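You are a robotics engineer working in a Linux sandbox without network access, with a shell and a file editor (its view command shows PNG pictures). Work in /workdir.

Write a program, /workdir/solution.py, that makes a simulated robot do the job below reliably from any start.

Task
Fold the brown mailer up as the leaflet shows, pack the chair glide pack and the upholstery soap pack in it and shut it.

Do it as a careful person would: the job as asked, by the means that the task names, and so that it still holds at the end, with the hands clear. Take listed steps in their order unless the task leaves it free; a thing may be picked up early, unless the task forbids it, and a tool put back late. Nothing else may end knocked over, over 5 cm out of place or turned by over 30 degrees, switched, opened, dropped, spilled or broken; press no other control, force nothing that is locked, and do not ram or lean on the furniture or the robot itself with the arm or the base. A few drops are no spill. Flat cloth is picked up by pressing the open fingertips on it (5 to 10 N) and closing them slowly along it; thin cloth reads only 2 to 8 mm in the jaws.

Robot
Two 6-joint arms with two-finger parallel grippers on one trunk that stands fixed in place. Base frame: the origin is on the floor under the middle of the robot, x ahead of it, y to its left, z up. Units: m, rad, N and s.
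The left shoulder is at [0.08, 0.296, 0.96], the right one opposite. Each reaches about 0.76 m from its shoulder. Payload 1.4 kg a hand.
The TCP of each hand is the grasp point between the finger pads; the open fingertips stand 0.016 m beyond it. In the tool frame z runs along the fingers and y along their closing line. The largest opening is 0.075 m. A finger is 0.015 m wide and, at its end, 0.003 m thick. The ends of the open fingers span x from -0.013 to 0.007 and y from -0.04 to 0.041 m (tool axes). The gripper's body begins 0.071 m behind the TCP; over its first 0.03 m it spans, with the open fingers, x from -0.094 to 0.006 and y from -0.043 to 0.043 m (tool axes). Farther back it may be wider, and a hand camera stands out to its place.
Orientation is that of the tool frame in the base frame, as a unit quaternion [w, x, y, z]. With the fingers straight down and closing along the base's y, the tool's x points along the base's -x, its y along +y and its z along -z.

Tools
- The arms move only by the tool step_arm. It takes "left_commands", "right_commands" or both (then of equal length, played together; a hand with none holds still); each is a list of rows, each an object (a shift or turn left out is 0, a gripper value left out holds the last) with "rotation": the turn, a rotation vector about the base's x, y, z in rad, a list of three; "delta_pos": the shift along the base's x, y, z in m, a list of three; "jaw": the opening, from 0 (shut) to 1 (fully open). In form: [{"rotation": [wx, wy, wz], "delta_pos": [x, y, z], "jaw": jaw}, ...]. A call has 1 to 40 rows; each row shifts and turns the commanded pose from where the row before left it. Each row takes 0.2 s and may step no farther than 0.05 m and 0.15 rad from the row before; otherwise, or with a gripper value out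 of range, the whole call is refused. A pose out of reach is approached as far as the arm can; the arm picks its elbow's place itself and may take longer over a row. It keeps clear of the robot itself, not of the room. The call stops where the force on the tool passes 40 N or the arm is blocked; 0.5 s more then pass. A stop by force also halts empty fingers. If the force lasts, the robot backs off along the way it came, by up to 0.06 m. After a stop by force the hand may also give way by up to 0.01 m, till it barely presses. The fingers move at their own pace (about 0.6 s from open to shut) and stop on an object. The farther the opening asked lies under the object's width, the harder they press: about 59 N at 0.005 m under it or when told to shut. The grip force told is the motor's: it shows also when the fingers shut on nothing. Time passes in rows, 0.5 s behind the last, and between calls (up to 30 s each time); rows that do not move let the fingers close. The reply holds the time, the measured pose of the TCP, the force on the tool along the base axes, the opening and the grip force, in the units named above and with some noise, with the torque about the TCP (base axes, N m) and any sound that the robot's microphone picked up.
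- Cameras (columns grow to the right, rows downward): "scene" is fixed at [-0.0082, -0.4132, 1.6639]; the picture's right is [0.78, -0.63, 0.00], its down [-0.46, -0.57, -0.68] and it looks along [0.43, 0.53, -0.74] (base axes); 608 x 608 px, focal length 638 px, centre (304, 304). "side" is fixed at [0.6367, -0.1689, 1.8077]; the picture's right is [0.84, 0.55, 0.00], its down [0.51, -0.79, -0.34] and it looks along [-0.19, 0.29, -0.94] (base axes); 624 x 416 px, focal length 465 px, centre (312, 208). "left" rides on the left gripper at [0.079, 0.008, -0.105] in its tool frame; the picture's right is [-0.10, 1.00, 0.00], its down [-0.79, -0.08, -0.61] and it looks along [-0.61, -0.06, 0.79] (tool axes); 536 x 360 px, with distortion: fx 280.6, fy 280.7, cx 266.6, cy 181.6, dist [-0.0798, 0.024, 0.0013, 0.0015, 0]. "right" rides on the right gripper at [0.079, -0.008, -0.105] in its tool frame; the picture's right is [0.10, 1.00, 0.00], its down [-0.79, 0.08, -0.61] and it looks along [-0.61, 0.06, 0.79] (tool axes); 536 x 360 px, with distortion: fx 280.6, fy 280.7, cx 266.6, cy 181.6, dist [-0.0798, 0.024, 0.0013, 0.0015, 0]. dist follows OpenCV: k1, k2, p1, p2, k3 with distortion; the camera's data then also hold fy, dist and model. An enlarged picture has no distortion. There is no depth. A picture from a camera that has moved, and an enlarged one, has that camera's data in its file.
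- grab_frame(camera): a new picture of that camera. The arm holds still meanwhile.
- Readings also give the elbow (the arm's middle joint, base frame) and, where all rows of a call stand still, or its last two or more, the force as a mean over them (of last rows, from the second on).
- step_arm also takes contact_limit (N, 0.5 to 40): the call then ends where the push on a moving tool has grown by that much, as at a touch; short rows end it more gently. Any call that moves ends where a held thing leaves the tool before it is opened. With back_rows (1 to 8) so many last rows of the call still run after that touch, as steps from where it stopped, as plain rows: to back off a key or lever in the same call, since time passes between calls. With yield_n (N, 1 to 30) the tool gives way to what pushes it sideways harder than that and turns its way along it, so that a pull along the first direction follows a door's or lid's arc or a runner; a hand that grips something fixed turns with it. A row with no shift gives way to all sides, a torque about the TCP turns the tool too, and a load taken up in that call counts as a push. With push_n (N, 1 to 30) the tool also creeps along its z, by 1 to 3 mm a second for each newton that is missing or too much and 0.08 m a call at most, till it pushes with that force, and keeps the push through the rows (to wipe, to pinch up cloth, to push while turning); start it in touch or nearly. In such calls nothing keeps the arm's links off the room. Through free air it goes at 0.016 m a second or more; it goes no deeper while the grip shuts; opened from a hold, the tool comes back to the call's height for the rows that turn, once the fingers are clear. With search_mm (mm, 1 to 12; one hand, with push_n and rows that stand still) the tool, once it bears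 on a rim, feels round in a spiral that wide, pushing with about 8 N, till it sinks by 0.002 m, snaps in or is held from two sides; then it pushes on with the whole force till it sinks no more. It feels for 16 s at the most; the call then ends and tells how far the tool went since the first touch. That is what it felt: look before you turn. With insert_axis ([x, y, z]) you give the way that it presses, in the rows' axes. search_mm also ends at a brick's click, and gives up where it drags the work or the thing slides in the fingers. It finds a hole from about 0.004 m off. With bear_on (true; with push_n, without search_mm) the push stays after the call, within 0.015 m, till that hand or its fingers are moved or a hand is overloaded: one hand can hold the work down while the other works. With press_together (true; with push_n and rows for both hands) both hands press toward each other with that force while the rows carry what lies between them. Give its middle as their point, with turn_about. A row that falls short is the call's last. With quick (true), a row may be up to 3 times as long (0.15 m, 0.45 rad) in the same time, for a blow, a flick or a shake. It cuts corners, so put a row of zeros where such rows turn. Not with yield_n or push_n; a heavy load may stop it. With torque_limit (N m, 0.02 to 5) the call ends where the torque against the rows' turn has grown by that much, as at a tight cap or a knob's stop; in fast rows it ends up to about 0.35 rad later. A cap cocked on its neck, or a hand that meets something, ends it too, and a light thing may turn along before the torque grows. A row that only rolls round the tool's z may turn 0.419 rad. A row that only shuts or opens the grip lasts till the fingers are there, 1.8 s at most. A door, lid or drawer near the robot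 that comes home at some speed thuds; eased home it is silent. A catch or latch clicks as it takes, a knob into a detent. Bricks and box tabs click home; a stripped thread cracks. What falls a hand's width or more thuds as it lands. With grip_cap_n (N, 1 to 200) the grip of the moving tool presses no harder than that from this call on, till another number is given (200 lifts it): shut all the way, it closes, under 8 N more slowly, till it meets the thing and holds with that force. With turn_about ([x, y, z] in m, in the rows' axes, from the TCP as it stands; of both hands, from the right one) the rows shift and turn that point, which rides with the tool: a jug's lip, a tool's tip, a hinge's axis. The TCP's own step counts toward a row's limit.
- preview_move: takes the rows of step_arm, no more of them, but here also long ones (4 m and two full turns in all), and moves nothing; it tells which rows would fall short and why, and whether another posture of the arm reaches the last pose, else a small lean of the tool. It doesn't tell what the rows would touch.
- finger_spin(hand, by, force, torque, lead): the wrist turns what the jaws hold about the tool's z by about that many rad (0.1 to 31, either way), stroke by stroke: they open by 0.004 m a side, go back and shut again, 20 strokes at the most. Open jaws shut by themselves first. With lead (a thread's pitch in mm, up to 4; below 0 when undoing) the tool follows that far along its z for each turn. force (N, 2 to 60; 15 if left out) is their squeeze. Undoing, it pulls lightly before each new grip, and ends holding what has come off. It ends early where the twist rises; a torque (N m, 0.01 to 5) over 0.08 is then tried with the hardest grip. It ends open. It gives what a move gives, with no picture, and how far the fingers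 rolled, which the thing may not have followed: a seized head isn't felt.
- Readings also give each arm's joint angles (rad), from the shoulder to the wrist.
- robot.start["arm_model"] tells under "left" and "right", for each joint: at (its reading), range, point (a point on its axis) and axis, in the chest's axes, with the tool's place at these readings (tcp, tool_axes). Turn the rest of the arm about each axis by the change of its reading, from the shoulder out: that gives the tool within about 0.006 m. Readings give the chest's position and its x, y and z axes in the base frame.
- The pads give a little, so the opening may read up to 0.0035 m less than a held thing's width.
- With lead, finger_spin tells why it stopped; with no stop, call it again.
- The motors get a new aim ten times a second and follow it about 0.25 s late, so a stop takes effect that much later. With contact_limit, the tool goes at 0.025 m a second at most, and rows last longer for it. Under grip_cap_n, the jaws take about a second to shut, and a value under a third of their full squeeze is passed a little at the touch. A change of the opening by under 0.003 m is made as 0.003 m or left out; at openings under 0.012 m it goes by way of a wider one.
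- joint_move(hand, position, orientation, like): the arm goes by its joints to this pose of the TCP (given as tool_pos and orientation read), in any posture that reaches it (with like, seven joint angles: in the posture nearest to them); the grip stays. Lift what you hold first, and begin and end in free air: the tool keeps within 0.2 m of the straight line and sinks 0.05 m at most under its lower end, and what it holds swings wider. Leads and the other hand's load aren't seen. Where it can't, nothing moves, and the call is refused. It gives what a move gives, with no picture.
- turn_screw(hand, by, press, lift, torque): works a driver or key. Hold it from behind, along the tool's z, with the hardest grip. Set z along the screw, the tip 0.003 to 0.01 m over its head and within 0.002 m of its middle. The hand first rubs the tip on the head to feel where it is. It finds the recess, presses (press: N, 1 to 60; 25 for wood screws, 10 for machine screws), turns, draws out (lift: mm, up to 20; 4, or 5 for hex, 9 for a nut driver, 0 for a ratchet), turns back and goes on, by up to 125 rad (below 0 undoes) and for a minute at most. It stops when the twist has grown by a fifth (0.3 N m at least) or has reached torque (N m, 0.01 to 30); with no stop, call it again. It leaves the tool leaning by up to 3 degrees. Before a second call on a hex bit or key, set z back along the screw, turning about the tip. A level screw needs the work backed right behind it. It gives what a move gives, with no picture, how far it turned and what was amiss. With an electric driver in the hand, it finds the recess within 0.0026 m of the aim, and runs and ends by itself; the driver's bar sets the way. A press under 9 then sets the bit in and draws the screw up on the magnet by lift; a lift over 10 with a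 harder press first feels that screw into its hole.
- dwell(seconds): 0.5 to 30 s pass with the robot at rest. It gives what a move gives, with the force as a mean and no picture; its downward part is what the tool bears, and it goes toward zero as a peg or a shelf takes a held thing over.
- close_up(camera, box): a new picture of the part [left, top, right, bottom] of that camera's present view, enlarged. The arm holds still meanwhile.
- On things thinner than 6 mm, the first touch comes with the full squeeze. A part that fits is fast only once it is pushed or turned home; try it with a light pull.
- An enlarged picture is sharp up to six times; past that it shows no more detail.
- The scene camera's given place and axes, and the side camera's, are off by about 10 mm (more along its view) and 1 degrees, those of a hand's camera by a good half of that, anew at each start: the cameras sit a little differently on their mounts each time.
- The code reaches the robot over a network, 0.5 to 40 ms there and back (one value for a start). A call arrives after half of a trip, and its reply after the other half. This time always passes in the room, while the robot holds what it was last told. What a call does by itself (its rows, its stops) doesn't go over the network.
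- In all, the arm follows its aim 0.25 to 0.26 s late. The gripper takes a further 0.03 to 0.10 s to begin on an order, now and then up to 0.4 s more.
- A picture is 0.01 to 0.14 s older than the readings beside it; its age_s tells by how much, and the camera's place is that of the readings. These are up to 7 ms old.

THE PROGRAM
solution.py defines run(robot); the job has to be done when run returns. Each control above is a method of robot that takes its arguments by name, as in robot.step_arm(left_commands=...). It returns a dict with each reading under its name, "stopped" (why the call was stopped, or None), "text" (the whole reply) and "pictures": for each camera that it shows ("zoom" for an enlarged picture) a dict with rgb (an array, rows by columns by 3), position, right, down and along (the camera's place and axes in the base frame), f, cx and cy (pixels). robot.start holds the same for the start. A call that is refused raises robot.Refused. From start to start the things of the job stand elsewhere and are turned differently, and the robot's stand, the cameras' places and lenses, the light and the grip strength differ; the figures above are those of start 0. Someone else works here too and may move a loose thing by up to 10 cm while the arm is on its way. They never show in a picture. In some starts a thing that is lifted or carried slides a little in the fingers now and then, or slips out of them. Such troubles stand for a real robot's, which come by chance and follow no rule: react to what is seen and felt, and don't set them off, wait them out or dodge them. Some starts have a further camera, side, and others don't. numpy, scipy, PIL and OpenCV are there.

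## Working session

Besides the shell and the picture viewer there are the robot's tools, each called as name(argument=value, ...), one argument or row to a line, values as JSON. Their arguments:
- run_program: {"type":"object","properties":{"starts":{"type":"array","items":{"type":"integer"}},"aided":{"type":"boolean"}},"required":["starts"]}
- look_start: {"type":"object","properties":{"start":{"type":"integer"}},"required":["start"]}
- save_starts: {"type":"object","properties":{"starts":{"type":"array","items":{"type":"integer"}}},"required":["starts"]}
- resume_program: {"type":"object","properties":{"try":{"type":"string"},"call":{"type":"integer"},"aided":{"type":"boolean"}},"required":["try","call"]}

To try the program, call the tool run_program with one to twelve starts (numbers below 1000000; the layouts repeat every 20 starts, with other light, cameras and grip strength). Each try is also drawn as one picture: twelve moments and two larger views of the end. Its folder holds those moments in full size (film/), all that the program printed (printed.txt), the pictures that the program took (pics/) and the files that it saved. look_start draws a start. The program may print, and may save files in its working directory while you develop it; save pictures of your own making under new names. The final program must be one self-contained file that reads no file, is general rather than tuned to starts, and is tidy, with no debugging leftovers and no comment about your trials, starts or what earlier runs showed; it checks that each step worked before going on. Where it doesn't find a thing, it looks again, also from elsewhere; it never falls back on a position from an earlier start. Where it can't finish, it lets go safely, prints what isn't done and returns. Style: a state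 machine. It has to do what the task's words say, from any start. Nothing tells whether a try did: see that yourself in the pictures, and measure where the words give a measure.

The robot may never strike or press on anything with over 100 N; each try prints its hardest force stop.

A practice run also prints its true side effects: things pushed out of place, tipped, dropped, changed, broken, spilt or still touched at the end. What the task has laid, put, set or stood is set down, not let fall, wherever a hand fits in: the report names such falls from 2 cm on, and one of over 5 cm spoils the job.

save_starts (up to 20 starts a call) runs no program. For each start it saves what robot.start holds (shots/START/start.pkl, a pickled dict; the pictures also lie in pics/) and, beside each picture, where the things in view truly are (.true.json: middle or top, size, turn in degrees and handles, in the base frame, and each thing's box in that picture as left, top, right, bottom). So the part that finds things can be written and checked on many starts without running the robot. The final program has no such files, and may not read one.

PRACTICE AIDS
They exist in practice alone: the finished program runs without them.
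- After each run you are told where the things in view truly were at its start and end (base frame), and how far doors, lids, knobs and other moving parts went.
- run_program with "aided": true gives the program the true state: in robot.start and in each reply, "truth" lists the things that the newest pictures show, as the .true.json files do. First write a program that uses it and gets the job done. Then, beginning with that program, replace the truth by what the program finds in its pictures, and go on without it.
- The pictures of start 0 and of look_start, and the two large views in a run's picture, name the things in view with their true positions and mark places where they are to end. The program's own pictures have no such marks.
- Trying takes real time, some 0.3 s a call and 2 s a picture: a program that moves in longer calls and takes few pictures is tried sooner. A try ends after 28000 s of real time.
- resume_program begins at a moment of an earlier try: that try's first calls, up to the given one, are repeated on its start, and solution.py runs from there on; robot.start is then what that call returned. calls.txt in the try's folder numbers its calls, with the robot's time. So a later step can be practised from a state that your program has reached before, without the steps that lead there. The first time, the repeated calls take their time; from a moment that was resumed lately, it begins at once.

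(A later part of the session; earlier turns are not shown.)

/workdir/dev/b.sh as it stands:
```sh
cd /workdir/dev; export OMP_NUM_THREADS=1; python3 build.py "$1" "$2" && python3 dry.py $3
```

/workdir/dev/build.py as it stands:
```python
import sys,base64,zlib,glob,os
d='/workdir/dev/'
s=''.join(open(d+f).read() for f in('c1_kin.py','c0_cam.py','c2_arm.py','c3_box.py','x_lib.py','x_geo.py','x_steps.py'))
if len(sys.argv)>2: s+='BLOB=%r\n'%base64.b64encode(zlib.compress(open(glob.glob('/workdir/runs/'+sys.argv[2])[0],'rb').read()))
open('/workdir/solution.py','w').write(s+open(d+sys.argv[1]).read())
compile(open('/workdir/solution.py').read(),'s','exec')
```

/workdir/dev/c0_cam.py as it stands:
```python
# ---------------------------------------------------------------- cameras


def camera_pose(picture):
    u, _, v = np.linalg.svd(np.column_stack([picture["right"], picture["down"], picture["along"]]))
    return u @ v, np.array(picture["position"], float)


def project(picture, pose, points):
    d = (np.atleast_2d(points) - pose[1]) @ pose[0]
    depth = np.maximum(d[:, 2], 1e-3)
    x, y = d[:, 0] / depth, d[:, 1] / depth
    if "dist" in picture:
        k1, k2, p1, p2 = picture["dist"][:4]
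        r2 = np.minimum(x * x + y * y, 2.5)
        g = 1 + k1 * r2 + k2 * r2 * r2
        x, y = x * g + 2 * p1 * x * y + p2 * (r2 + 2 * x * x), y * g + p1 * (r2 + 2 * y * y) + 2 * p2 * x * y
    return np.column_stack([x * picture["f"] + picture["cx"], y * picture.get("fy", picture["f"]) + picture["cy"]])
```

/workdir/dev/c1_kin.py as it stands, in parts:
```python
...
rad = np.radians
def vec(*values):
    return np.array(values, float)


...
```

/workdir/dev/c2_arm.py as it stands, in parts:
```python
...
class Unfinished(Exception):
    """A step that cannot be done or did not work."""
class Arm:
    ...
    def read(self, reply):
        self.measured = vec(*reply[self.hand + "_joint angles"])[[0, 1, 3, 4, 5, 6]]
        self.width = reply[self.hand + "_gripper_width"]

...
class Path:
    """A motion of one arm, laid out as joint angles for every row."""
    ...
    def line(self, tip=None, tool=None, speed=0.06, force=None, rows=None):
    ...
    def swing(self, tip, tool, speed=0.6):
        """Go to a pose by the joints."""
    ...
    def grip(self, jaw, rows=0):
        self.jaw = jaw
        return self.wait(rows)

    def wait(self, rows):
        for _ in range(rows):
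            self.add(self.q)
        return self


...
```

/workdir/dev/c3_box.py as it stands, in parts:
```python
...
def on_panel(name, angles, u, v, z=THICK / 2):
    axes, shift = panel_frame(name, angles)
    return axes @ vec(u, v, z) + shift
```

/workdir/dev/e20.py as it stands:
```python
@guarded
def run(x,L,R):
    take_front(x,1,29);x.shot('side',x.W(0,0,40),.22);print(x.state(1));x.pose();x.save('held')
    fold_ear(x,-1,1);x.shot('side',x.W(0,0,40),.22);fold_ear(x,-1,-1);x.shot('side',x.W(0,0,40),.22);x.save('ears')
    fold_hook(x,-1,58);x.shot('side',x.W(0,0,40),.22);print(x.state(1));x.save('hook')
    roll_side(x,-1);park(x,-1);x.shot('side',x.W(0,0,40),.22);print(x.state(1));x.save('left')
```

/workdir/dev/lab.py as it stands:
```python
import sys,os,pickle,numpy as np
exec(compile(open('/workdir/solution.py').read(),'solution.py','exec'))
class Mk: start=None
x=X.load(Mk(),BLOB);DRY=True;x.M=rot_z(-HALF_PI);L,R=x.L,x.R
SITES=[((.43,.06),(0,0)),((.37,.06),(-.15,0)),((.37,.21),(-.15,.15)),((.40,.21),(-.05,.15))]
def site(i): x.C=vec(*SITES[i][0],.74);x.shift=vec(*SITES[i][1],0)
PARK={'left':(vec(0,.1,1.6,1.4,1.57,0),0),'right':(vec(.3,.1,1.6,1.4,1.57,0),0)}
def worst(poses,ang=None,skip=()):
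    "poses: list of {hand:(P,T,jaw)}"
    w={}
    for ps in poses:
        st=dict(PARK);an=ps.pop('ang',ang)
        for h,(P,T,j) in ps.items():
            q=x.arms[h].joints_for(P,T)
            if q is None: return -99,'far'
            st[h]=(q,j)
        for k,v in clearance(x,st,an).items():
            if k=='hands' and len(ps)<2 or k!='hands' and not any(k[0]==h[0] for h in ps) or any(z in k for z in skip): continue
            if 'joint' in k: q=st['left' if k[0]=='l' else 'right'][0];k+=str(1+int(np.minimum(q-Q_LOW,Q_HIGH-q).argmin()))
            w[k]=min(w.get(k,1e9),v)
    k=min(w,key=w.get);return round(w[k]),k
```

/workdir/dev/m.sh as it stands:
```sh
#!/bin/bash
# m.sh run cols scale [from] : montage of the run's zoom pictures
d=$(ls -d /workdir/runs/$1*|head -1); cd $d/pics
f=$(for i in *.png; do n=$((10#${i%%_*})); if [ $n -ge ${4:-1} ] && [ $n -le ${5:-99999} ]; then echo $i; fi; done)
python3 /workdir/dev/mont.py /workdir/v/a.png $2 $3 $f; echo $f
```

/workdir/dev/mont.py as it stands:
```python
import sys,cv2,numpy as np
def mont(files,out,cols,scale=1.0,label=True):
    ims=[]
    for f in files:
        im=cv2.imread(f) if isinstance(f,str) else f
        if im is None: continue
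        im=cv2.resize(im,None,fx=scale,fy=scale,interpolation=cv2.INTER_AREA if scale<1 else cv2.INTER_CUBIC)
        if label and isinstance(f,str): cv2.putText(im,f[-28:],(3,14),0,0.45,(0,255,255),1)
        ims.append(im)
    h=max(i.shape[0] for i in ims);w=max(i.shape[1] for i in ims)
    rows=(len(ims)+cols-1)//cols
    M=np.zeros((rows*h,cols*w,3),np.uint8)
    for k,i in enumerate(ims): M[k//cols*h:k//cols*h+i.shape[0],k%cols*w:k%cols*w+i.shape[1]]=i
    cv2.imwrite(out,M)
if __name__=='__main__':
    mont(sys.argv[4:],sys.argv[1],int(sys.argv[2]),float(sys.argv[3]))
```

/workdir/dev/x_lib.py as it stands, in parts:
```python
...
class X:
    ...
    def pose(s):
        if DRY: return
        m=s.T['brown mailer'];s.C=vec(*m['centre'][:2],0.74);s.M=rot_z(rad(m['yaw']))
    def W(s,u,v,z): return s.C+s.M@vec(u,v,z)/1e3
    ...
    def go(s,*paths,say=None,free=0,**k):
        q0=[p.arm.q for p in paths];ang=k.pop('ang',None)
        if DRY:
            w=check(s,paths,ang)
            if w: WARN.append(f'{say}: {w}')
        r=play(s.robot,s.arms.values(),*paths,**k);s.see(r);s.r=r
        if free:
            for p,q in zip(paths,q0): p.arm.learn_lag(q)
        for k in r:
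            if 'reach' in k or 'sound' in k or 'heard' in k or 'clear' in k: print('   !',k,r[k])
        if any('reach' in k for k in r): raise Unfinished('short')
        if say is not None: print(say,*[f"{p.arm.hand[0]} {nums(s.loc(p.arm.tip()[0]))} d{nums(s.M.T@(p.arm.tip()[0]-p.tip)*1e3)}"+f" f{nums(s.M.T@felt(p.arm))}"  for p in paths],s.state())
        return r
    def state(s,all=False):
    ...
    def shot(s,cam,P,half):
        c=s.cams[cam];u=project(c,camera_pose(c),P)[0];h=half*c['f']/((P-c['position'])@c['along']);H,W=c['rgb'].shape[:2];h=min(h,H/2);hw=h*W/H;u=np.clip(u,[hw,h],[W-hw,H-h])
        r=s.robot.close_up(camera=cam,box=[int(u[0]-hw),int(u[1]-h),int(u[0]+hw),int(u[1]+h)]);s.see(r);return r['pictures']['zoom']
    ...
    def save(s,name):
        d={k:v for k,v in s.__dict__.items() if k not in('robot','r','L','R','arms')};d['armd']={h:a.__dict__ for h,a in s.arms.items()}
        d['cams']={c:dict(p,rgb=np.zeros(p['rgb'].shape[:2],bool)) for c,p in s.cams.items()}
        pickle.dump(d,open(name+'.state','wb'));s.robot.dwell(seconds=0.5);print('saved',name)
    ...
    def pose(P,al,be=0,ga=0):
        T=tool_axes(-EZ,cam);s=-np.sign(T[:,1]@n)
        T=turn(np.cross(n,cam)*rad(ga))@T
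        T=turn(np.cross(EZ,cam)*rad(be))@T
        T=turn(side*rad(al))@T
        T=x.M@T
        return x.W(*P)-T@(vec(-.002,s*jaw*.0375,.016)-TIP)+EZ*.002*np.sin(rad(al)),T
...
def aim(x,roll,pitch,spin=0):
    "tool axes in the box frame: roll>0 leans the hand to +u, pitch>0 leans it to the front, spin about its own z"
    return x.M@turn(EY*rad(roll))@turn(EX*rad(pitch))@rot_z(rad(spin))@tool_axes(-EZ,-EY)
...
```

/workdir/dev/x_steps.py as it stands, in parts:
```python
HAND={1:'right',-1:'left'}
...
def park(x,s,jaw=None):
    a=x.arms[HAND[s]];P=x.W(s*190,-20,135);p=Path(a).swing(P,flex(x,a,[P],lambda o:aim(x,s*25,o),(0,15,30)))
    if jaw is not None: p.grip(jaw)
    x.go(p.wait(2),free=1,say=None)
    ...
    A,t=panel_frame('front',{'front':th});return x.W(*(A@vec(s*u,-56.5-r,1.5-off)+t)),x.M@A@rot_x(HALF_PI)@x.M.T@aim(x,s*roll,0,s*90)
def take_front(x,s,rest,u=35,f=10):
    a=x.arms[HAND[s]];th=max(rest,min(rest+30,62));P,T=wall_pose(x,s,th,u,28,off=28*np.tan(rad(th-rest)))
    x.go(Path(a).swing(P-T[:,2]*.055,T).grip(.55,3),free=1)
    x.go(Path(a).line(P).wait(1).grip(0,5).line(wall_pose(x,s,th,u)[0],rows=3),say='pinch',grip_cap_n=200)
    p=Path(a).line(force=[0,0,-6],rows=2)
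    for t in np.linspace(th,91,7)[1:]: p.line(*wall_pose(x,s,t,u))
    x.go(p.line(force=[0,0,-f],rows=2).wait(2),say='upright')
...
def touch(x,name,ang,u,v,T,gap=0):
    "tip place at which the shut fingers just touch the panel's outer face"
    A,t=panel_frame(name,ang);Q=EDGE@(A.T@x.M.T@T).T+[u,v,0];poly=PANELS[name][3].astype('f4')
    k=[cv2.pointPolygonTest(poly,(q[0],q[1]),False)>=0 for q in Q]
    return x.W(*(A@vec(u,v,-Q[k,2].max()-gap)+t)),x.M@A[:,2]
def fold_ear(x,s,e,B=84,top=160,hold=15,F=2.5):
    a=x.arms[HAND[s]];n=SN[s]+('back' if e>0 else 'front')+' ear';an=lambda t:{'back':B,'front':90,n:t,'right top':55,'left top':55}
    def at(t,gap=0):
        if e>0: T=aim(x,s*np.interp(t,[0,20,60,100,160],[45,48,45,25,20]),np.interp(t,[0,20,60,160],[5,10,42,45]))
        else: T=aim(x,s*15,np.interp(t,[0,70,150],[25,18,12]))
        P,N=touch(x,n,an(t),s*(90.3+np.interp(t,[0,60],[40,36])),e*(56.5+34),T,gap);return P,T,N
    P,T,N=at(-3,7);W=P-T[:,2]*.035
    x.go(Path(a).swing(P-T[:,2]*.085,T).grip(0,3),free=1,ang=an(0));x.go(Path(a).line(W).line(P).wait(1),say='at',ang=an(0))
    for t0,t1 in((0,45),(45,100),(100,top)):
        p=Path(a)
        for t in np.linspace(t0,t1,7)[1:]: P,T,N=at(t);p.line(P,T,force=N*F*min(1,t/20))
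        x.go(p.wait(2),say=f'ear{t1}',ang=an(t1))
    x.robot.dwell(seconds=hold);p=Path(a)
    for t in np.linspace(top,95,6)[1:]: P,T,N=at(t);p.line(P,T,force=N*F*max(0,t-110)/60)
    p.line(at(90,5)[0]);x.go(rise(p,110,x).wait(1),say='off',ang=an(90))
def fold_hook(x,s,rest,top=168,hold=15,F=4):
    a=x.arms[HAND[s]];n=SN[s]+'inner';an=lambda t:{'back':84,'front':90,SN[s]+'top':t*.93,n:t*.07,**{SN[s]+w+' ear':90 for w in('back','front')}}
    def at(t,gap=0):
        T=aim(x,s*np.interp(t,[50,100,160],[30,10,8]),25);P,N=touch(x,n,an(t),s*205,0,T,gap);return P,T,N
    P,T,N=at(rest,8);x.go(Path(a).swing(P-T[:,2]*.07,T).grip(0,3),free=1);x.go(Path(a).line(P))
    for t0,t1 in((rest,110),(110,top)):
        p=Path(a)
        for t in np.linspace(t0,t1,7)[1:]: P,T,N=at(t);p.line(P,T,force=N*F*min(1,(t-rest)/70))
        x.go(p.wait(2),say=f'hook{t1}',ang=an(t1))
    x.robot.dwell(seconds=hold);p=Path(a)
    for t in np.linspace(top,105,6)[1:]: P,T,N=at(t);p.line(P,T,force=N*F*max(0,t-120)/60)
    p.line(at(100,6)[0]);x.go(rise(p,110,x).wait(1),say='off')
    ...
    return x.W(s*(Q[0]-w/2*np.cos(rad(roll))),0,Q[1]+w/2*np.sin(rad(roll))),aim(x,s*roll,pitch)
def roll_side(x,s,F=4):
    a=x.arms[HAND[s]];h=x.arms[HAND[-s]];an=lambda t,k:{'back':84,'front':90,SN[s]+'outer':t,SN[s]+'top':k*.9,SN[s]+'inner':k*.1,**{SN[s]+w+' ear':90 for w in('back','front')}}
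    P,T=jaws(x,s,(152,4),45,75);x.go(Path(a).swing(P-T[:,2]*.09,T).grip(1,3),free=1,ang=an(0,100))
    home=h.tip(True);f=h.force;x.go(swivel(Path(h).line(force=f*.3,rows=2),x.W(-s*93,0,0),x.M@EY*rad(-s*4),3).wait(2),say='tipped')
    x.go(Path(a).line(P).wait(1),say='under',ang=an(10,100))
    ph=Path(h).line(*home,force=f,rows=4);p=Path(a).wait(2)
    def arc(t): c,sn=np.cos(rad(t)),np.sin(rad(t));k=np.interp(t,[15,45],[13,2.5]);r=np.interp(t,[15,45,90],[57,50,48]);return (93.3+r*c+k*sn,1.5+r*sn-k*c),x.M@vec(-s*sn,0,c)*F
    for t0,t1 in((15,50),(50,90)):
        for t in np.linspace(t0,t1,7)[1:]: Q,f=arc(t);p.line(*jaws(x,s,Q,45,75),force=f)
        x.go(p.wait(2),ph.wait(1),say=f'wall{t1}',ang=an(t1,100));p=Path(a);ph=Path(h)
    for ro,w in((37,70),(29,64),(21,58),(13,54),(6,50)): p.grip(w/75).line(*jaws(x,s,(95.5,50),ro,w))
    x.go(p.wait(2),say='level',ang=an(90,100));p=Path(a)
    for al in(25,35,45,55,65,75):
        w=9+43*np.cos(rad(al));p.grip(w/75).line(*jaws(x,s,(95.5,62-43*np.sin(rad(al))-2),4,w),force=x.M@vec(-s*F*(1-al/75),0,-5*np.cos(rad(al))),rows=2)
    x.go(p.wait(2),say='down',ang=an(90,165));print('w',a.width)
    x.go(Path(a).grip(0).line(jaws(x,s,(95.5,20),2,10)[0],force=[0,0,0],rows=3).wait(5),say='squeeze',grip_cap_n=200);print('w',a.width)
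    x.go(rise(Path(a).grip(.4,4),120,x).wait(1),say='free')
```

```bash
cd /workdir/dev; cat > t.py <<'E'
exec(open('/workdir/dev/lab.py').read())
import itertools
s=-1;x.C=vec(.42,.07,.74);n='left back ear'
for t in(0,20,35,50,65,80,100):
    an={'back':84 if t<10 else 90,'front':90,n:t,'left top':58};res=[]
    for ro,pi in itertools.product((20,27,33,39,45),(0,10,20,28,35,42)):
        T=aim(x,s*ro,pi);P,N=touch(x,n,an,s*(90.3+40),90.5,T)
        w=worst([{HAND[s]:(P,T,0)}],an,skip=('f:'+n,'plate'));res.append((w[0],ro,pi))
    res.sort(reverse=True);print(t,*[f'{b},{c}:{a}' for a,b,c in res[:9]])
E
OMP_NUM_THREADS=1 python3 t.py
```

```text
0 45,0:21 39,10:16 39,0:16 39,20:15 45,10:14 45,20:11 33,35:9 33,28:9 39,28:7
20 39,20:20 39,10:18 39,0:17 45,0:16 45,10:15 39,28:14 33,28:14 45,20:13 33,35:13
35 39,20:21 45,10:17 45,0:17 39,28:17 39,10:16 45,20:15 33,35:15 33,28:15 45,28:13
50 45,10:19 45,0:17 39,20:17 20,42:15 45,20:14 27,35:13 39,28:12 33,28:12 39,10:11
65 20,42:21 27,42:14 45,10:13 27,35:13 39,20:10 33,35:10 33,28:9 20,35:9 45,20:8
80 20,42:27 27,42:24 33,42:17 33,35:16 27,35:14 20,35:13 39,35:10 39,42:9 39,28:9
100 20,42:27 27,42:25 33,42:20 33,35:14 27,35:13 20,35:13 39,35:12 39,42:11 45,28:6
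```

```bash
cd /workdir/dev; python3 - <<'E'
s=open('x_steps.py').read()
s=s.replace("np.interp(t,[0,20,60,100,160],[45,48,45,25,20]),np.interp(t,[0,20,60,160],[5,10,42,45])","np.interp(t,[0,35,50,65,160],[42,37,28,21,24]),np.interp(t,[0,20,50,65,160],[7,20,36,42,45])")
s=s.replace("rest,u=35,f=10","rest,u=50,f=10").replace("(13,54),(6,50)","(14,54),(9,50)").replace("-2),4,w)","-2),9-al/15,w)")
open('x_steps.py','w').write(s)
E
./b.sh e20.py '045*/back.state'
```

```text
dry ok 131 s
None: r:plate=13
ear45: lf:left back ear=12
off: lf:left back ear=11
None: l:plate=12
at: l:plate=10
ear100: lf:left front ear=8
ear160: lf:left front ear=8
off: lf:left front ear=8
wall50: lf:left outer=13 lf:left top=13 lf:left inner=11 rf:front=8
wall90: rf:front=8
level: lf:left outer=12 lf:left top=13
down: lf:left front ear=12 lf:left back ear=14 lf:left outer=9 lf:left top=11 lf:left inner=14
```

resume_program(
  try="045_start9",
  call=125,
  aided=true,
)

```text
start 9: the program ran to its end; ended at 479 s after 40 calls; force stops 0; side effects: mailer front is still touched; mailer left inner is still touched; picture: runs/046_start9/film.png
truly, at the start (base frame, m): brown mailer middle [0.471, 0.198, 0.742], turned -90.0 degrees; chair glide pack middle [0.703, -0.254, 0.749], turned -159.0 degrees; brown mailer inside top [0.475, 0.198, 0.743], turned -90.0 degrees; upholstery soap pack middle [0.686, -0.116, 0.749], turned -6.0 degrees; green cloth middle [0.403, 0.527, 0.763], its own corners [[0.314, 0.554, 0.742], [0.399, 0.488, 0.741], [0.333, 0.481, 0.747], [0.495, 0.652, 0.745]], 22% lying open; brown mailer left front ear middle [0.385, 0.313, 0.742], turned to -0.0 degrees (shut 90.0, open 0.0); brown mailer left inner wall middle [0.472,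 0.392, 0.741], turned to 0.0 degrees (shut 90.0, open 0.0); white tray middle [0.435, -0.235, 0.752], turned -90.0 degrees; brown mailer left wall top middle [0.471, 0.357, 0.742], turned to 0.0 degrees (shut 90.0, open 0.0); teal lint roller middle [0.55, 0.455, 0.832], turned -90.0 degrees; brown mailer left outer wall middle [0.471, 0.323, 0.742], turned to -0.0 degrees (shut 90.0, open 0.0); sticky roll middle [0.55, 0.555, 0.79], turned -90.0 degrees; brown mailer front wall middle [0.383, 0.198, 0.742], turned to 0.0 degrees (shut 90.0, open 0.0); brown mailer left back ear middle [0.558, 0.312, 0.742], turned to 0.0 degrees (shut 90.0, open 0.0); clear cover middle [0.635, 0.525, 0.8], turned -90.0 degrees
truly, at the end (base frame, m): brown mailer middle [0.43, 0.061, 0.741], turned -93.0 degrees; chair glide pack middle [0.703, -0.254, 0.749], turned -159.0 degrees; brown mailer inside top [0.434, 0.061, 0.743], turned -93.0 degrees; upholstery soap pack middle [0.686, -0.116, 0.749], turned -6.0 degrees; brown mailer left inner wall middle [0.433, 0.128, 0.794], turned to 94.0 degrees (shut 90.0, open 0.0); brown mailer left outer wall middle [0.435, 0.156, 0.773], turned to 87.3 degrees (shut 90.0, open 0.0); brown mailer left front ear middle [0.403, 0.148, 0.772], turned to 100.5 degrees (shut 90.0, open 0.0); brown mailer left back ear middle [0.482, 0.149, 0.78], turned to 88.1 degrees (shut 90.0, open 0.0); brown mailer front wall middle [0.373, 0.065, 0.773], turned to 90.2 degrees (shut 90.0, open 0.0); brown mailer right front ear middle [0.367, -0.05, 0.772], turned to 1.0 degrees (shut 90.0, open 0.0); brown mailer right outer wall middle [0.422, -0.063, 0.742], turned to 0.8 degrees (shut 90.0, open 0.0); brown mailer left lid wing middle [0.541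, 0.16, 0.849], turned to 9.1 degrees (shut 90.0, open 0.0); brown mailer back wall middle [0.5, 0.057, 0.77], turned to 64.0 degrees (shut 90.0, open 0.0); brown mailer right wall top middle [0.42, -0.097, 0.745], turned to 44.2 degrees (shut 90.0, open 0.0); brown mailer right inner wall middle [0.419, -0.119, 0.771], turned to 6.4 degrees (shut 90.0, open 0.0); brown mailer right back ear middle [0.493, -0.057, 0.768], turned to -1.0 degrees (shut 90.0, open 0.0)
truly, parts that move: brown mailer left front ear turns from 90 (shut) to 0 (open) degrees: -0 at the start, -0 to 172 on the way, 100.5 at the end; brown mailer left inner wall turns from 90 (shut) to 0 (open) degrees: 0 at the start, 0 to 122.5 on the way, 94 at the end; brown mailer left wall top turns from 90 (shut) to 0 (open) degrees: 0 at the start, -3.2 to 157 on the way, 30.8 at the end; brown mailer left outer wall turns from 90 (shut) to 0 (open) degrees: -0 at the start, -0.1 to 91.1 on the way, 87.3 at the end; brown mailer front wall turns from 90 (shut) to 0 (open) degrees: 0 at the start, 0 to 91.1 on the way, 90.2 at the end; brown mailer left back ear turns from 90 (shut) to 0 (open) degrees: 0 at the start, -6.8 to 141 on the way, 88.1 at the end; brown mailer left lid wing turns from 90 (shut) to 0 (open) degrees: 0 at the start, 0 to 9.1 on the way, 9.1 at the end; brown mailer right inner wall turns from 90 (shut) to 0 (open) degrees: 6.8 at the start, 6.4 to 6.8 on the way, 6.4 at the end
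pinch r (40,-67,33) d(-10,4,8) f(1,-0,-1) box[-7.3  7.8  4. ] y-1 t2 F=55 B=78
upright r (44,-54,32) d(-6,2,3) f(1,0,-10) box[-4.2  6.9  1. ] y-1 t0 F=90
box[-4.2  6.9  1. ] y-1 t0 F=90 B=78 lfe=1 rfe=1 rbe=-1 lt=54 rt=44 li=4 ri=6
saved held
at l (-129,81,32) d(0,-1,-1) f(-0,0,0) 
ear45 l (-122,32,33) d(4,-12,-4) f(2,0,-1) box[-1.8 -3.1  1. ] y2 t0 B=92 lbe=45
ear100 l (-85,26,40) d(4,2,1) f(-0,-5,5) box[6.  0.3 1. ] y-1 t0 F=91 B=78 lbe=95 lw=9
ear160 l (-59,54,49) d(-1,11,12) f(1,1,-1) box[6.  0.3 1. ] y-1 t0 B=62 L=-0 lbe=139
off l (-128,-44,112) d(1,3,2) f(-0,-1,0) box[6.  0.3 1. ] y-1 t0 lbe=84
at l (-130,-78,35) d(-1,-1,-1) f(-0,-0,1) box[6.  0.3 1. ] y-1 t0
ear45 l (-118,-26,42) d(5,11,6) f(1,1,-0) box[6.  0.3 1. ] y-1 t0 lfe=46
ear100 l (-84,-17,38) d(5,3,3) f(1,-1,0) box[6.  0.3 1. ] y-1 t0 lfe=95
ear160 l (-60,-37,34) d(1,-6,-1) f(1,-1,-0) box[6.  0.3 1. ] y-1 t0 lfe=172
off l (-118,-41,111) d(1,2,1) f(0,-0,-0) box[5.  0.3 1. ] y0 t0 lfe=103
saved ears
hook110 l (-139,-0,50) d(6,-0,1) f(1,-0,-1) box[5.  0.3 1. ] y0 t0 lo=4 lt=98 li=9
hook168 l (-110,-2,16) d(-0,-1,-1) f(0,-0,-3) box[5.  0.3 1. ] y0 t0 B=63 lfe=105 lbe=101 lo=-0 lt=157 li=12
off l (-166,-23,112) d(3,4,2) f(-0,-1,0) box[5.  0.3 1. ] y0 t0 lfe=103 lbe=84 lt=94 li=4
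box[5.  0.3 1. ] y0 t0 F=91 B=64 lfe=103 rfe=1 lbe=84 rbe=-1 lt=94 rt=44 li=4 ri=6
saved hook
tipped r (54,-57,36) d(-3,5,3) f(-1,-1,-3) box[ 5.  -0.7  5. ] y0 t2 F=89 ro=2
under l (-127,-3,31) d(-2,-3,0) f(1,1,-1) box[ 5.  -0.7  5. ] y0 t2
wall50 l (-96,4,71) d(4,4,7) f(2,-1,1) r (54,-60,32) d(-2,1,3) f(0,0,-11) box[ 5.  -0.7  1. ] y0 t0 lo=51 ro=1
wall90 l (-64,3,81) d(5,3,5) f(1,-2,1) r (54,-61,32) d(-1,1,2) f(-0,0,-11) box[ 5.  -0.7  1. ] y0 t0 lbe=107 lo=90 lt=75 li=3
level l (-62,6,65) d(9,6,11) f(4,2,-5) box[ 6.  -0.7  1. ] y0 t0 lfe=112 lbe=108 lo=91 lt=64 li=28
down l (-73,8,54) d(13,8,35) f(4,13,-25) box[ 7.  -0.6  1. ] y0 t0 lfe=115 lbe=95 lt=-3 li=120
w 0.0307
squeeze l (-78,8,55) d(12,8,35) f(4,13,-24) box[7.  0.4 1. ] y0 t0 lfe=102 lbe=90 lt=10 li=122
w 0.0191
   ! left hand out of reach, approached as far as the arm can row 1 (row 1: the arm can't take that pose from this posture; short by 0.0 m and 0.052 rad)
UNFINISHED short box[7.  0.4 1. ] y0 t0 F=90 B=64 lfe=100 rfe=1 lbe=88 lo=87 lt=31 rt=44 li=94 ri=6 lw=9
```

```bash
cd /workdir; dev/m.sh 046 3 0.9; grep dwell runs/046*/calls.txt | tail -8
```

```text
169_zoom.png 180_zoom.png 189_zoom.png 198_zoom.png 210_zoom.png
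119 334.0 s dwell
125 348.1 s dwell
130 363.0 s dwell
136 392.6 s dwell
144 423.0 s dwell
147 427.1 s dwell
152 451.5 s dwell
155 455.4 s dwell
```

View /workdir/v/a.png

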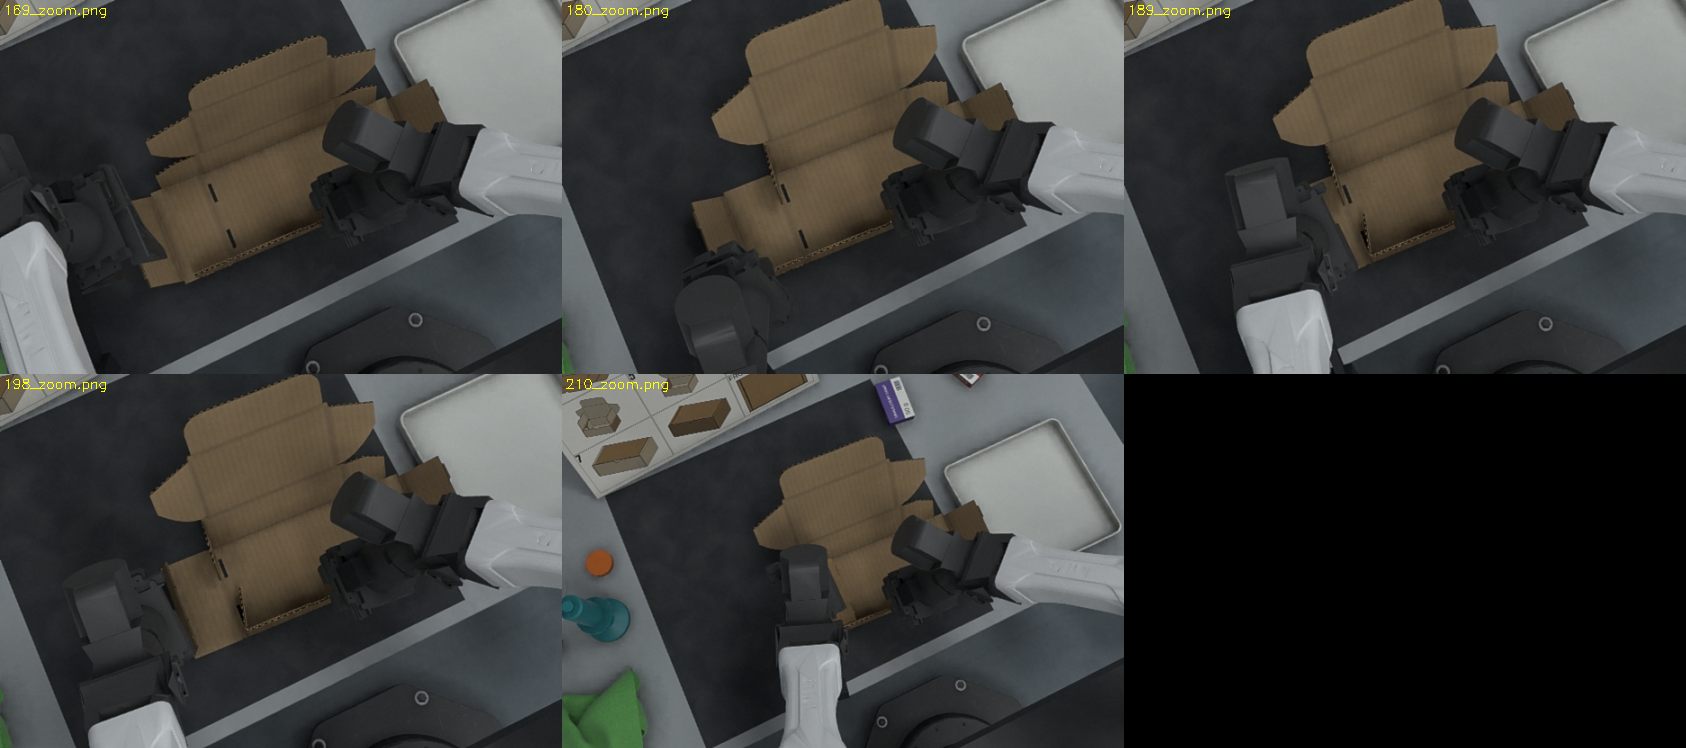

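```bash
cd /workdir/dev; cat > e21.py <<'E'
@guarded
def run(x,L,R):
    T=aim(x,-60,5);at=lambda B,z:x.W(*on_panel('lid',{'back':B},-62,245,z))
    P=at(64,-14);x.go(Path(L).swing(x.W(-160,0,200),T).swing(P-T[:,2]*.08,T).grip(0,3),free=1,ang={'back':64});x.go(Path(L).line(P),ang={'back':64});x.shot('side',x.W(0,0,40),.3)
    def sw(a,b,z):
        p=Path(L)
        for t in np.linspace(a,b,8): p.line(at(t,z))
        return p.wait(3)
    x.go(sw(64,80,-6),say='80');x.go(sw(80,62,-10),say='rel')
    x.go(sw(64,98,-6),say='98');x.go(sw(98,62,-10),say='rel')
    x.go(sw(64,102,-6),say='102');x.robot.dwell(seconds=25);x.go(sw(102,62,-10),say='rel')
    p=Path(L);x.go(p.line(p.tip-T[:,2]*.08));park(x,-1);x.shot('side',x.W(0,0,40),.22);print(x.state(1))
E
./b.sh e21.py '046*/hook.state'
```

```text
  File "/workdir/dev/dry.py", line 20, in <module>
    with contextlib.redirect_stdout(out): g['run'](m)
  File "solution.py", line 550, in run
    try: f(x,x.L,x.R)
  File "solution.py", line 802, in run
    P=at(64,-14);x.go(Path(L).swing(x.W(-160,0,200),T).swing(P-T[:,2]*.08,T).grip(0,3),free=1,ang={'back':64});x.go(Path(L).line(P),ang={'back':64});x.shot('side',x.W(0,0  File "solution.py", line 292, in swing
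    raise Unfinished(f"a place is out of the {self.arm.hand} hand's reach: {tip} {q}")
Unfinished: a place is out of the left hand's reach: [0.5827 0.1912 0.944 ] None
```

```bash
cd /workdir/dev; cat > t.py <<'E'
exec(open('/workdir/dev/lab.py').read())
import itertools
for u,v in((-62,245),(-70,228),(-95,135)):
  res=[]
  for ro,pi,sp in itertools.product((35,45,55,65),(-10,0,10,20,30,40),(-45,0,45,90)):
    T=aim(x,-ro,pi,-sp);w=worst([{'left':(x.W(*on_panel('lid',{'back':B},u,v,-10)),T,0),'ang':{'back':B}} for B in(64,100)],skip=('lf:',));res.append((w[0],ro,pi,sp,w[1]))
  res.sort(reverse=True);print(u,v,res[:5])
E
OMP_NUM_THREADS=1 python3 t.py
```

```text
-62 245 [(58, 55, 10, 90, 'lb:tuck'), (58, 55, 10, 45, 'lb:tuck'), (56, 55, 20, 90, 'lb:tuck'), (56, 55, 20, 45, 'lb:tuck'), (55, 55, 40, 90, 'lb:tuck')]
-70 228 [(56, 55, 0, 90, 'lb:tuck'), (55, 55, 10, 90, 'lb:tuck'), (54, 55, 10, 45, 'lb:left wing'), (52, 55, 20, 90, 'lb:tuck'), (51, 55, 40, 90, 'lb:tuck')]
-95 135 [(22, 65, 40, 0, 'lb:left wing'), (22, 65, 0, 45, 'lb:left wing'), (22, 65, 0, 0, 'lb:left wing'), (21, 65, 0, 90, 'l:table'), (20, 65, 30, -45, 'l:table')]
```

```bash
cd /workdir/dev; sed -i 's/aim(x,-60,5)/aim(x,-55,5,-70)/; s/-62,245,z/-60,238,z/' e21.py; ./b.sh e21.py '046*/hook.state'
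```

```text
  File "/workdir/dev/dry.py", line 20, in <module>
    with contextlib.redirect_stdout(out): g['run'](m)
  File "solution.py", line 550, in run
    try: f(x,x.L,x.R)
  File "solution.py", line 802, in run
    P=at(64,-14);x.go(Path(L).swing(x.W(-160,0,200),T).swing(P-T[:,2]*.08,T).grip(0,3),free=1,ang={'back':64});x.go(Path(L).line(P),ang={'back':64});x.shot('side',x.W(0,0  File "solution.py", line 292, in swing
    raise Unfinished(f"a place is out of the {self.arm.hand} hand's reach: {tip} {q}")
Unfinished: a place is out of the left hand's reach: [0.5794 0.1856 0.9435] None
```

```bash
cd /workdir/dev; sed -i 's/aim(x,-55,5,-70)/aim(x,-55,22,-70)/; s/-60,238,z/-64,238,z-6/; s/T\[:,2\]\*.08/T[:,2]*.05/g' e21.py; ./b.sh e21.py '046*/hook.state'
```

```text
dry ok 60 s
None: lf:tuck=8
```

resume_program(
  try="046_start9",
  call=155,
  aided=true,
)

```text
start 9: the program ran to its end; ended at 515 s after 13 calls; force stops 0; side effects: mailer front is still touched; picture: runs/047_start9/film.png
truly, at the start (base frame, m): brown mailer middle [0.471, 0.198, 0.742], turned -90.0 degrees; chair glide pack middle [0.703, -0.254, 0.749], turned -159.0 degrees; brown mailer inside top [0.475, 0.198, 0.743], turned -90.0 degrees; upholstery soap pack middle [0.686, -0.116, 0.749], turned -6.0 degrees; green cloth middle [0.403, 0.527, 0.763], its own corners [[0.314, 0.554, 0.742], [0.399, 0.488, 0.741], [0.333, 0.481, 0.747], [0.495, 0.652, 0.745]], 22% lying open; brown mailer left front ear middle [0.385, 0.313, 0.742], turned to -0.0 degrees (shut 90.0, open 0.0); brown mailer left inner wall middle [0.472, 0.392, 0.741], turned to 0.0 degrees (shut 90.0, open 0.0); white tray middle [0.435, -0.235, 0.752], turned -90.0 degrees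; brown mailer left wall top middle [0.471, 0.357, 0.742], turned to 0.0 degrees (shut 90.0, open 0.0); teal lint roller middle [0.55, 0.455, 0.832], turned -90.0 degrees; brown mailer left outer wall middle [0.471, 0.323, 0.742], turned to -0.0 degrees (shut 90.0, open 0.0); sticky roll middle [0.55, 0.555, 0.79], turned -90.0 degrees; brown mailer front wall middle [0.383, 0.198, 0.742], turned to 0.0 degrees (shut 90.0, open 0.0); brown mailer left back ear middle [0.558, 0.312, 0.742], turned to 0.0 degrees (shut 90.0, open 0.0); clear cover middle [0.635, 0.525, 0.8], turned -90.0 degrees
truly, at the end (base frame, m): brown mailer middle [0.429, 0.063, 0.741], turned -93.0 degrees; chair glide pack middle [0.703, -0.254, 0.749], turned -159.0 degrees; brown mailer inside top [0.433, 0.063, 0.743], turned -93.0 degrees; upholstery soap pack middle [0.686, -0.116, 0.749], turned -6.0 degrees; brown mailer front wall middle [0.374, 0.066, 0.773], turned to 91.1 degrees (shut 90.0, open 0.0); brown mailer right front ear middle [0.368, -0.049, 0.772], turned to 1.0 degrees (shut 90.0, open 0.0); brown mailer right outer wall middle [0.423, -0.062, 0.742], turned to 0.4 degrees (shut 90.0, open 0.0); brown mailer left inner wall middle [0.437, 0.214, 0.779], turned to 3.9 degrees (shut 90.0, open 0.0); brown mailer right wall top middle [0.421, -0.096, 0.744], turned to 44.2 degrees (shut 90.0, open 0.0); brown mailer back wall middle [0.491, 0.06, 0.773], turned to 81.4 degrees (shut 90.0, open 0.0); brown mailer right back ear middle [0.485, -0.055, 0.771], turned to -1.0 degrees (shut 90.0, open 0.0); brown mailer left lid wing middle [0.504, 0.164, 0.859], turned to 9.1 degrees (shut 90.0, open 0.0); brown mailer right inner wall middle [0.42, -0.118, 0.771], turned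 to 6.4 degrees (shut 90.0, open 0.0); brown mailer left front ear middle [0.402, 0.149, 0.771], turned to 103.3 degrees (shut 90.0, open 0.0); brown mailer left wall top middle [0.438, 0.219, 0.745], turned to 94.1 degrees (shut 90.0, open 0.0); brown mailer right lid wing middle [0.496, -0.046, 0.859], turned to 0.7 degrees (shut 90.0, open 0.0)
truly, parts that move: brown mailer left front ear turns from 90 (shut) to 0 (open) degrees: -0 at the start, -0 to 172 on the way, 103.3 at the end; brown mailer left inner wall turns from 90 (shut) to 0 (open) degrees: 0 at the start, 0 to 12.7 on the way, 3.9 at the end; brown mailer left wall top turns from 90 (shut) to 0 (open) degrees: 0 at the start, 0 to 157 on the way, 94.1 at the end; brown mailer left outer wall turns from 90 (shut) to 0 (open) degrees: -0 at the start, -0 to 3.5 on the way, 0 at the end; brown mailer front wall turns from 90 (shut) to 0 (open) degrees: 0 at the start, 0 to 91.2 on the way, 91.1 at the end; brown mailer left back ear turns from 90 (shut) to 0 (open) degrees: 0 at the start, -1.1 to 141 on the way, 83.9 at the end; brown mailer right inner wall turns from 90 (shut) to 0 (open) degrees: 6.6 at the start, 6.4 to 6.6 on the way, 6.4 at the end; brown mailer right lid wing turns from 90 (shut) to 0 (open) degrees: 0.9 at the start, 0.7 to 0.9 on the way, 0.7 at the end
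80 l (-69,102,172) d(-5,0,-6) f(0,-0,0) box[5.  0.3 1. ] y0 t0 B=78
rel l (-65,158,153) d(-1,1,-1) f(0,-0,0) box[5.  0.3 1. ] y0 t0
98 l (-67,48,182) d(-3,4,-1) f(-0,-1,1) box[5.  0.3 2. ] y0 t0 B=92 L=4
rel l (-62,157,153) d(2,-0,-1) f(-1,-1,0) box[5.  0.3 1. ] y0 t0 B=81 L=1
102 l (-70,42,183) d(-6,10,1) f(0,-2,0) box[5.  0.3 2. ] y0 t0 B=92 L=5 T=-1
rel l (-61,156,152) d(3,-1,-2) f(-1,-1,1) box[ 5.  -0.7  1. ] y0 t0 B=81 L=1
box[ 5.  -0.7  1. ] y0 t0 F=91 B=81 lfe=103 rfe=1 rbe=-1 lt=94 rt=44 li=4 ri=6 lw=9
```

```bash
cd /workdir/dev; cat >> x_steps.py <<'E'
def nudge_lid(x,s,B=62):
    a=x.arms[HAND[s]];T=aim(x,s*55,22,s*70);at=lambda B,z:x.W(*on_panel('lid',{'back':B},s*64,238,z))
    P=at(B,-20);x.go(Path(a).swing(x.W(s*160,0,200),T).swing(P-T[:,2]*.05,T).grip(0,3),free=1);p=Path(a).line(P)
    for t in np.linspace(B,97,6): p.line(at(t,-12))
    x.go(p.wait(3),say='nudged');p=Path(a).line(at(76,-16));x.go(p.line(p.tip-T[:,2]*.06));park(x,s)
E
python3 - <<'E'
s=open('x_steps.py').read()
s=s.replace("def roll_side(x,s,F=4)","def roll_side(x,s,F=2)").replace("-5*np.cos(rad(al))","-3.5*np.cos(rad(al))").replace("hold=15,F=2.5","hold=15,F=1.5").replace("hold=15,F=4","hold=15,F=3")
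s=s.replace("""    for al in(25,35,45,55,65,75):
        w=""","""    for al in(25,35,45,55,65,75):
        if al==55: x.go(p.wait(2),say='half');p=Path(a)
        w=""")
open('x_steps.py','w').write(s)
s=open('x_lib.py').read()
s=s.replace("        if any('reach' in k for k in r): raise Unfinished('short')\n","")
open('x_lib.py','w').write(s)
E
cat > e22.py <<'E'
@guarded
def run(x,L,R):
    nudge_lid(x,-1);x.shot('side',x.W(0,0,40),.22);x.pose();x.save('ready')
    roll_side(x,-1);park(x,-1);x.shot('side',x.W(0,0,40),.18);print(x.state(1));x.save('left')
E
./b.sh e22.py '046*/hook.state'
```

```text
dry ok 45 s
wall50: lf:left outer=13 lf:left top=13 lf:left inner=11 rf:front=8 rf:right front ear=11
wall90: rf:front=8 rf:right front ear=14
level: lf:left outer=12 lf:left top=13
down: lf:left front ear=12 lf:left back ear=14 lf:left outer=9 lf:left top=11 lf:left inner=14
```

resume_program(
  try="046_start9",
  call=155,
  aided=true,
)

```text
start 9: the program ran to its end; ended at 502 s after 19 calls; force stops 0; side effects: mailer front is still touched; picture: runs/048_start9/film.png
truly, at the start (base frame, m): brown mailer middle [0.471, 0.198, 0.742], turned -90.0 degrees; chair glide pack middle [0.703, -0.254, 0.749], turned -159.0 degrees; brown mailer inside top [0.475, 0.198, 0.743], turned -90.0 degrees; upholstery soap pack middle [0.686, -0.116, 0.749], turned -6.0 degrees; green cloth middle [0.403, 0.527, 0.763], its own corners [[0.314, 0.554, 0.742], [0.399, 0.488, 0.741], [0.333, 0.481, 0.747], [0.495, 0.652, 0.745]], 22% lying open; brown mailer left front ear middle [0.385, 0.313, 0.742], turned to -0.0 degrees (shut 90.0, open 0.0); brown mailer left inner wall middle [0.472, 0.392, 0.741], turned to 0.0 degrees (shut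 90.0, open 0.0); white tray middle [0.435, -0.235, 0.752], turned -90.0 degrees; brown mailer left wall top middle [0.471, 0.357, 0.742], turned to 0.0 degrees (shut 90.0, open 0.0); teal lint roller middle [0.55, 0.455, 0.832], turned -90.0 degrees; brown mailer left outer wall middle [0.471, 0.323, 0.742], turned to -0.0 degrees (shut 90.0, open 0.0); sticky roll middle [0.55, 0.555, 0.79], turned -90.0 degrees; brown mailer front wall middle [0.383, 0.198, 0.742], turned to 0.0 degrees (shut 90.0, open 0.0); brown mailer left back ear middle [0.558, 0.312, 0.742], turned to 0.0 degrees (shut 90.0, open 0.0); clear cover middle [0.635, 0.525, 0.8], turned -90.0 degrees
truly, at the end (base frame, m): brown mailer middle [0.43, 0.062, 0.741], turned -93.0 degrees; chair glide pack middle [0.703, -0.254, 0.749], turned -159.0 degrees; brown mailer inside top [0.434, 0.062, 0.743], turned -93.0 degrees; upholstery soap pack middle [0.686, -0.116, 0.749], turned -6.0 degrees; brown mailer front wall middle [0.373, 0.065, 0.773], turned to 90.3 degrees (shut 90.0, open 0.0); brown mailer right front ear middle [0.367, -0.05, 0.772], turned to 1.0 degrees (shut 90.0, open 0.0); brown mailer right outer wall middle [0.423, -0.063, 0.742], turned to 0.8 degrees (shut 90.0, open 0.0); brown mailer right wall top middle [0.421, -0.097, 0.745], turned to 44.2 degrees (shut 90.0, open 0.0); brown mailer back wall middle [0.49, 0.058, 0.773], turned to 82.6 degrees (shut 90.0, open 0.0); brown mailer left lid wing middle [0.502, 0.163, 0.859], turned to 9.1 degrees (shut 90.0, open 0.0); brown mailer right back ear middle [0.484, -0.056, 0.771], turned to -1.0 degrees (shut 90.0, open 0.0); brown mailer right inner wall middle [0.419, -0.118, 0.771], turned to 6.4 degrees (shut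 90.0, open 0.0); brown mailer left wall top middle [0.435, 0.152, 0.806], turned to 74.2 degrees (shut 90.0, open 0.0); brown mailer left front ear middle [0.403, 0.154, 0.772], turned to 89.5 degrees (shut 90.0, open 0.0); brown mailer left inner wall middle [0.434, 0.145, 0.776], turned to 97.8 degrees (shut 90.0, open 0.0); brown mailer right lid wing middle [0.494, -0.047, 0.859], turned to 0.7 degrees (shut 90.0, open 0.0)
truly, parts that move: brown mailer left front ear turns from 90 (shut) to 0 (open) degrees: -0 at the start, -0 to 103.5 on the way, 89.5 at the end; brown mailer left inner wall turns from 90 (shut) to 0 (open) degrees: 0 at the start, 0 to 98.9 on the way, 97.8 at the end; brown mailer left wall top turns from 90 (shut) to 0 (open) degrees: 0 at the start, 0 to 94.1 on the way, 74.2 at the end; brown mailer left outer wall turns from 90 (shut) to 0 (open) degrees: -0 at the start, -0 to 90.8 on the way, 89.3 at the end; brown mailer front wall turns from 90 (shut) to 0 (open) degrees: 0 at the start, 0 to 91.1 on the way, 90.3 at the end; brown mailer left back ear turns from 90 (shut) to 0 (open) degrees: 0 at the start, 0 to 99.2 on the way, 89.4 at the end; brown mailer right front ear turns from 90 (shut) to 0 (open) degrees: 1.1 at the start, 1 to 1.1 on the way, 1 at the end; brown mailer right outer wall turns from 90 (shut) to 0 (open) degrees: 0.5 at the start, 0.4 to 2.4 on the way, 0.8 at the end
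nudged l (-67,51,181) d(-3,3,-2) f(-0,-1,1) box[5.  0.3 1. ] y0 t0 B=92 L=2
saved ready
tipped r (50,-57,36) d(-3,5,3) f(-1,-1,-3) box[ 1.1 -0.9  5. ] y0 t2 F=89 B=81 ro=2
under l (-127,-1,31) d(-1,-1,0) f(1,0,-0) box[ 1.1 -0.9  5. ] y0 t2
wall50 l (-103,2,64) d(-2,2,-0) f(2,-0,2) r (49,-60,32) d(-1,2,2) f(-0,0,-11) F=90 lo=45 ro=1
wall90 l (-70,2,76) d(-1,2,-1) f(1,-1,0) r (48,-60,32) d(-2,2,3) f(-0,0,-11) lbe=94 lo=88 lt=82
level l (-67,4,60) d(3,4,6) f(2,1,-2) L=1 lbe=99 lo=91 lt=80 li=18
half l (-73,4,33) d(3,4,2) f(0,-1,-1) B=82 lfe=98 lbe=93 lo=90 lt=82 li=58
down l (-85,5,26) d(1,5,6) f(1,1,-4) lfe=90 lbe=89 lt=86 li=80
w 0.0197
squeeze l (-87,5,26) d(3,5,6) f(0,1,-3) B=83 lt=74 li=99
w 0.0136
free l (-96,-48,122) d(2,5,2) f(-0,-1,1) 
F=90 B=83 lfe=90 rfe=1 rbe=-1 lt=74 rt=44 li=98 ri=6 lw=9
saved left
```

```bash
cd /workdir; dev/m.sh 048 2 1.3; cat runs/048*/printed.txt | grep -i -c click; tail -12 runs/048*/calls.txt; cat dev/rect.py; ls start0/pics; ls v | head -50
```

```text
206_zoom.png 220_zoom.png
0
163 478.0 s step_arm
164 480.4 s step_arm
165 483.0 s step_arm
166 485.2 s step_arm
167 488.2 s step_arm
168 490.9 s step_arm
169 493.2 s step_arm
170 495.3 s step_arm
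171 498.3 s step_arm
172 501.1 s step_arm
173 501.1 s close_up
174 502.2 s dwell
import pickle,cv2,numpy as np,sys
g={};exec(open('/workdir/dev/c1_kin.py').read()+open('/workdir/dev/c0_cam.py').read(),g);globals().update(g)
ims=[]
xs=np.arange(.85,.1,-.003);ys=np.arange(.68,-.38,-.003);Xg,Yg=np.meshgrid(xs,ys,indexing='ij')
for n in range(20):
    s=pickle.load(open(f'/workdir/shots/{n}/start.pkl','rb'));c=s['pictures'].get('side',s['pictures']['scene'])
    u=project(c,camera_pose(c),np.c_[Xg.ravel(),Yg.ravel(),np.full(Xg.size,.74)]).reshape(*Xg.shape,2).astype('f4')
    im=cv2.remap(c['rgb'][...,::-1].copy(),u[...,0],u[...,1],1);im=np.clip(im*(120/np.median(im[im>0])),0,255).astype('u1')
    for x in(.2,.4,.6):
        for y in(-.2,0,.2,.4): cv2.circle(im,(int((.68-y)/.003),int((.85-x)/.003)),2,(0,0,255),-1)
    cv2.putText(im,str(n),(3,18),0,.6,(0,255,255),2);ims.append(im)
cv2.imwrite('/workdir/v/a.png',np.vstack([np.hstack(ims[i:i+4]) for i in range(0,20,4)]))
000_left.json
000_left.png
000_right.json
000_right.png
000_scene.json
000_scene.png
000_side.json
000_side.png
a.png
b.png
rect.png
```

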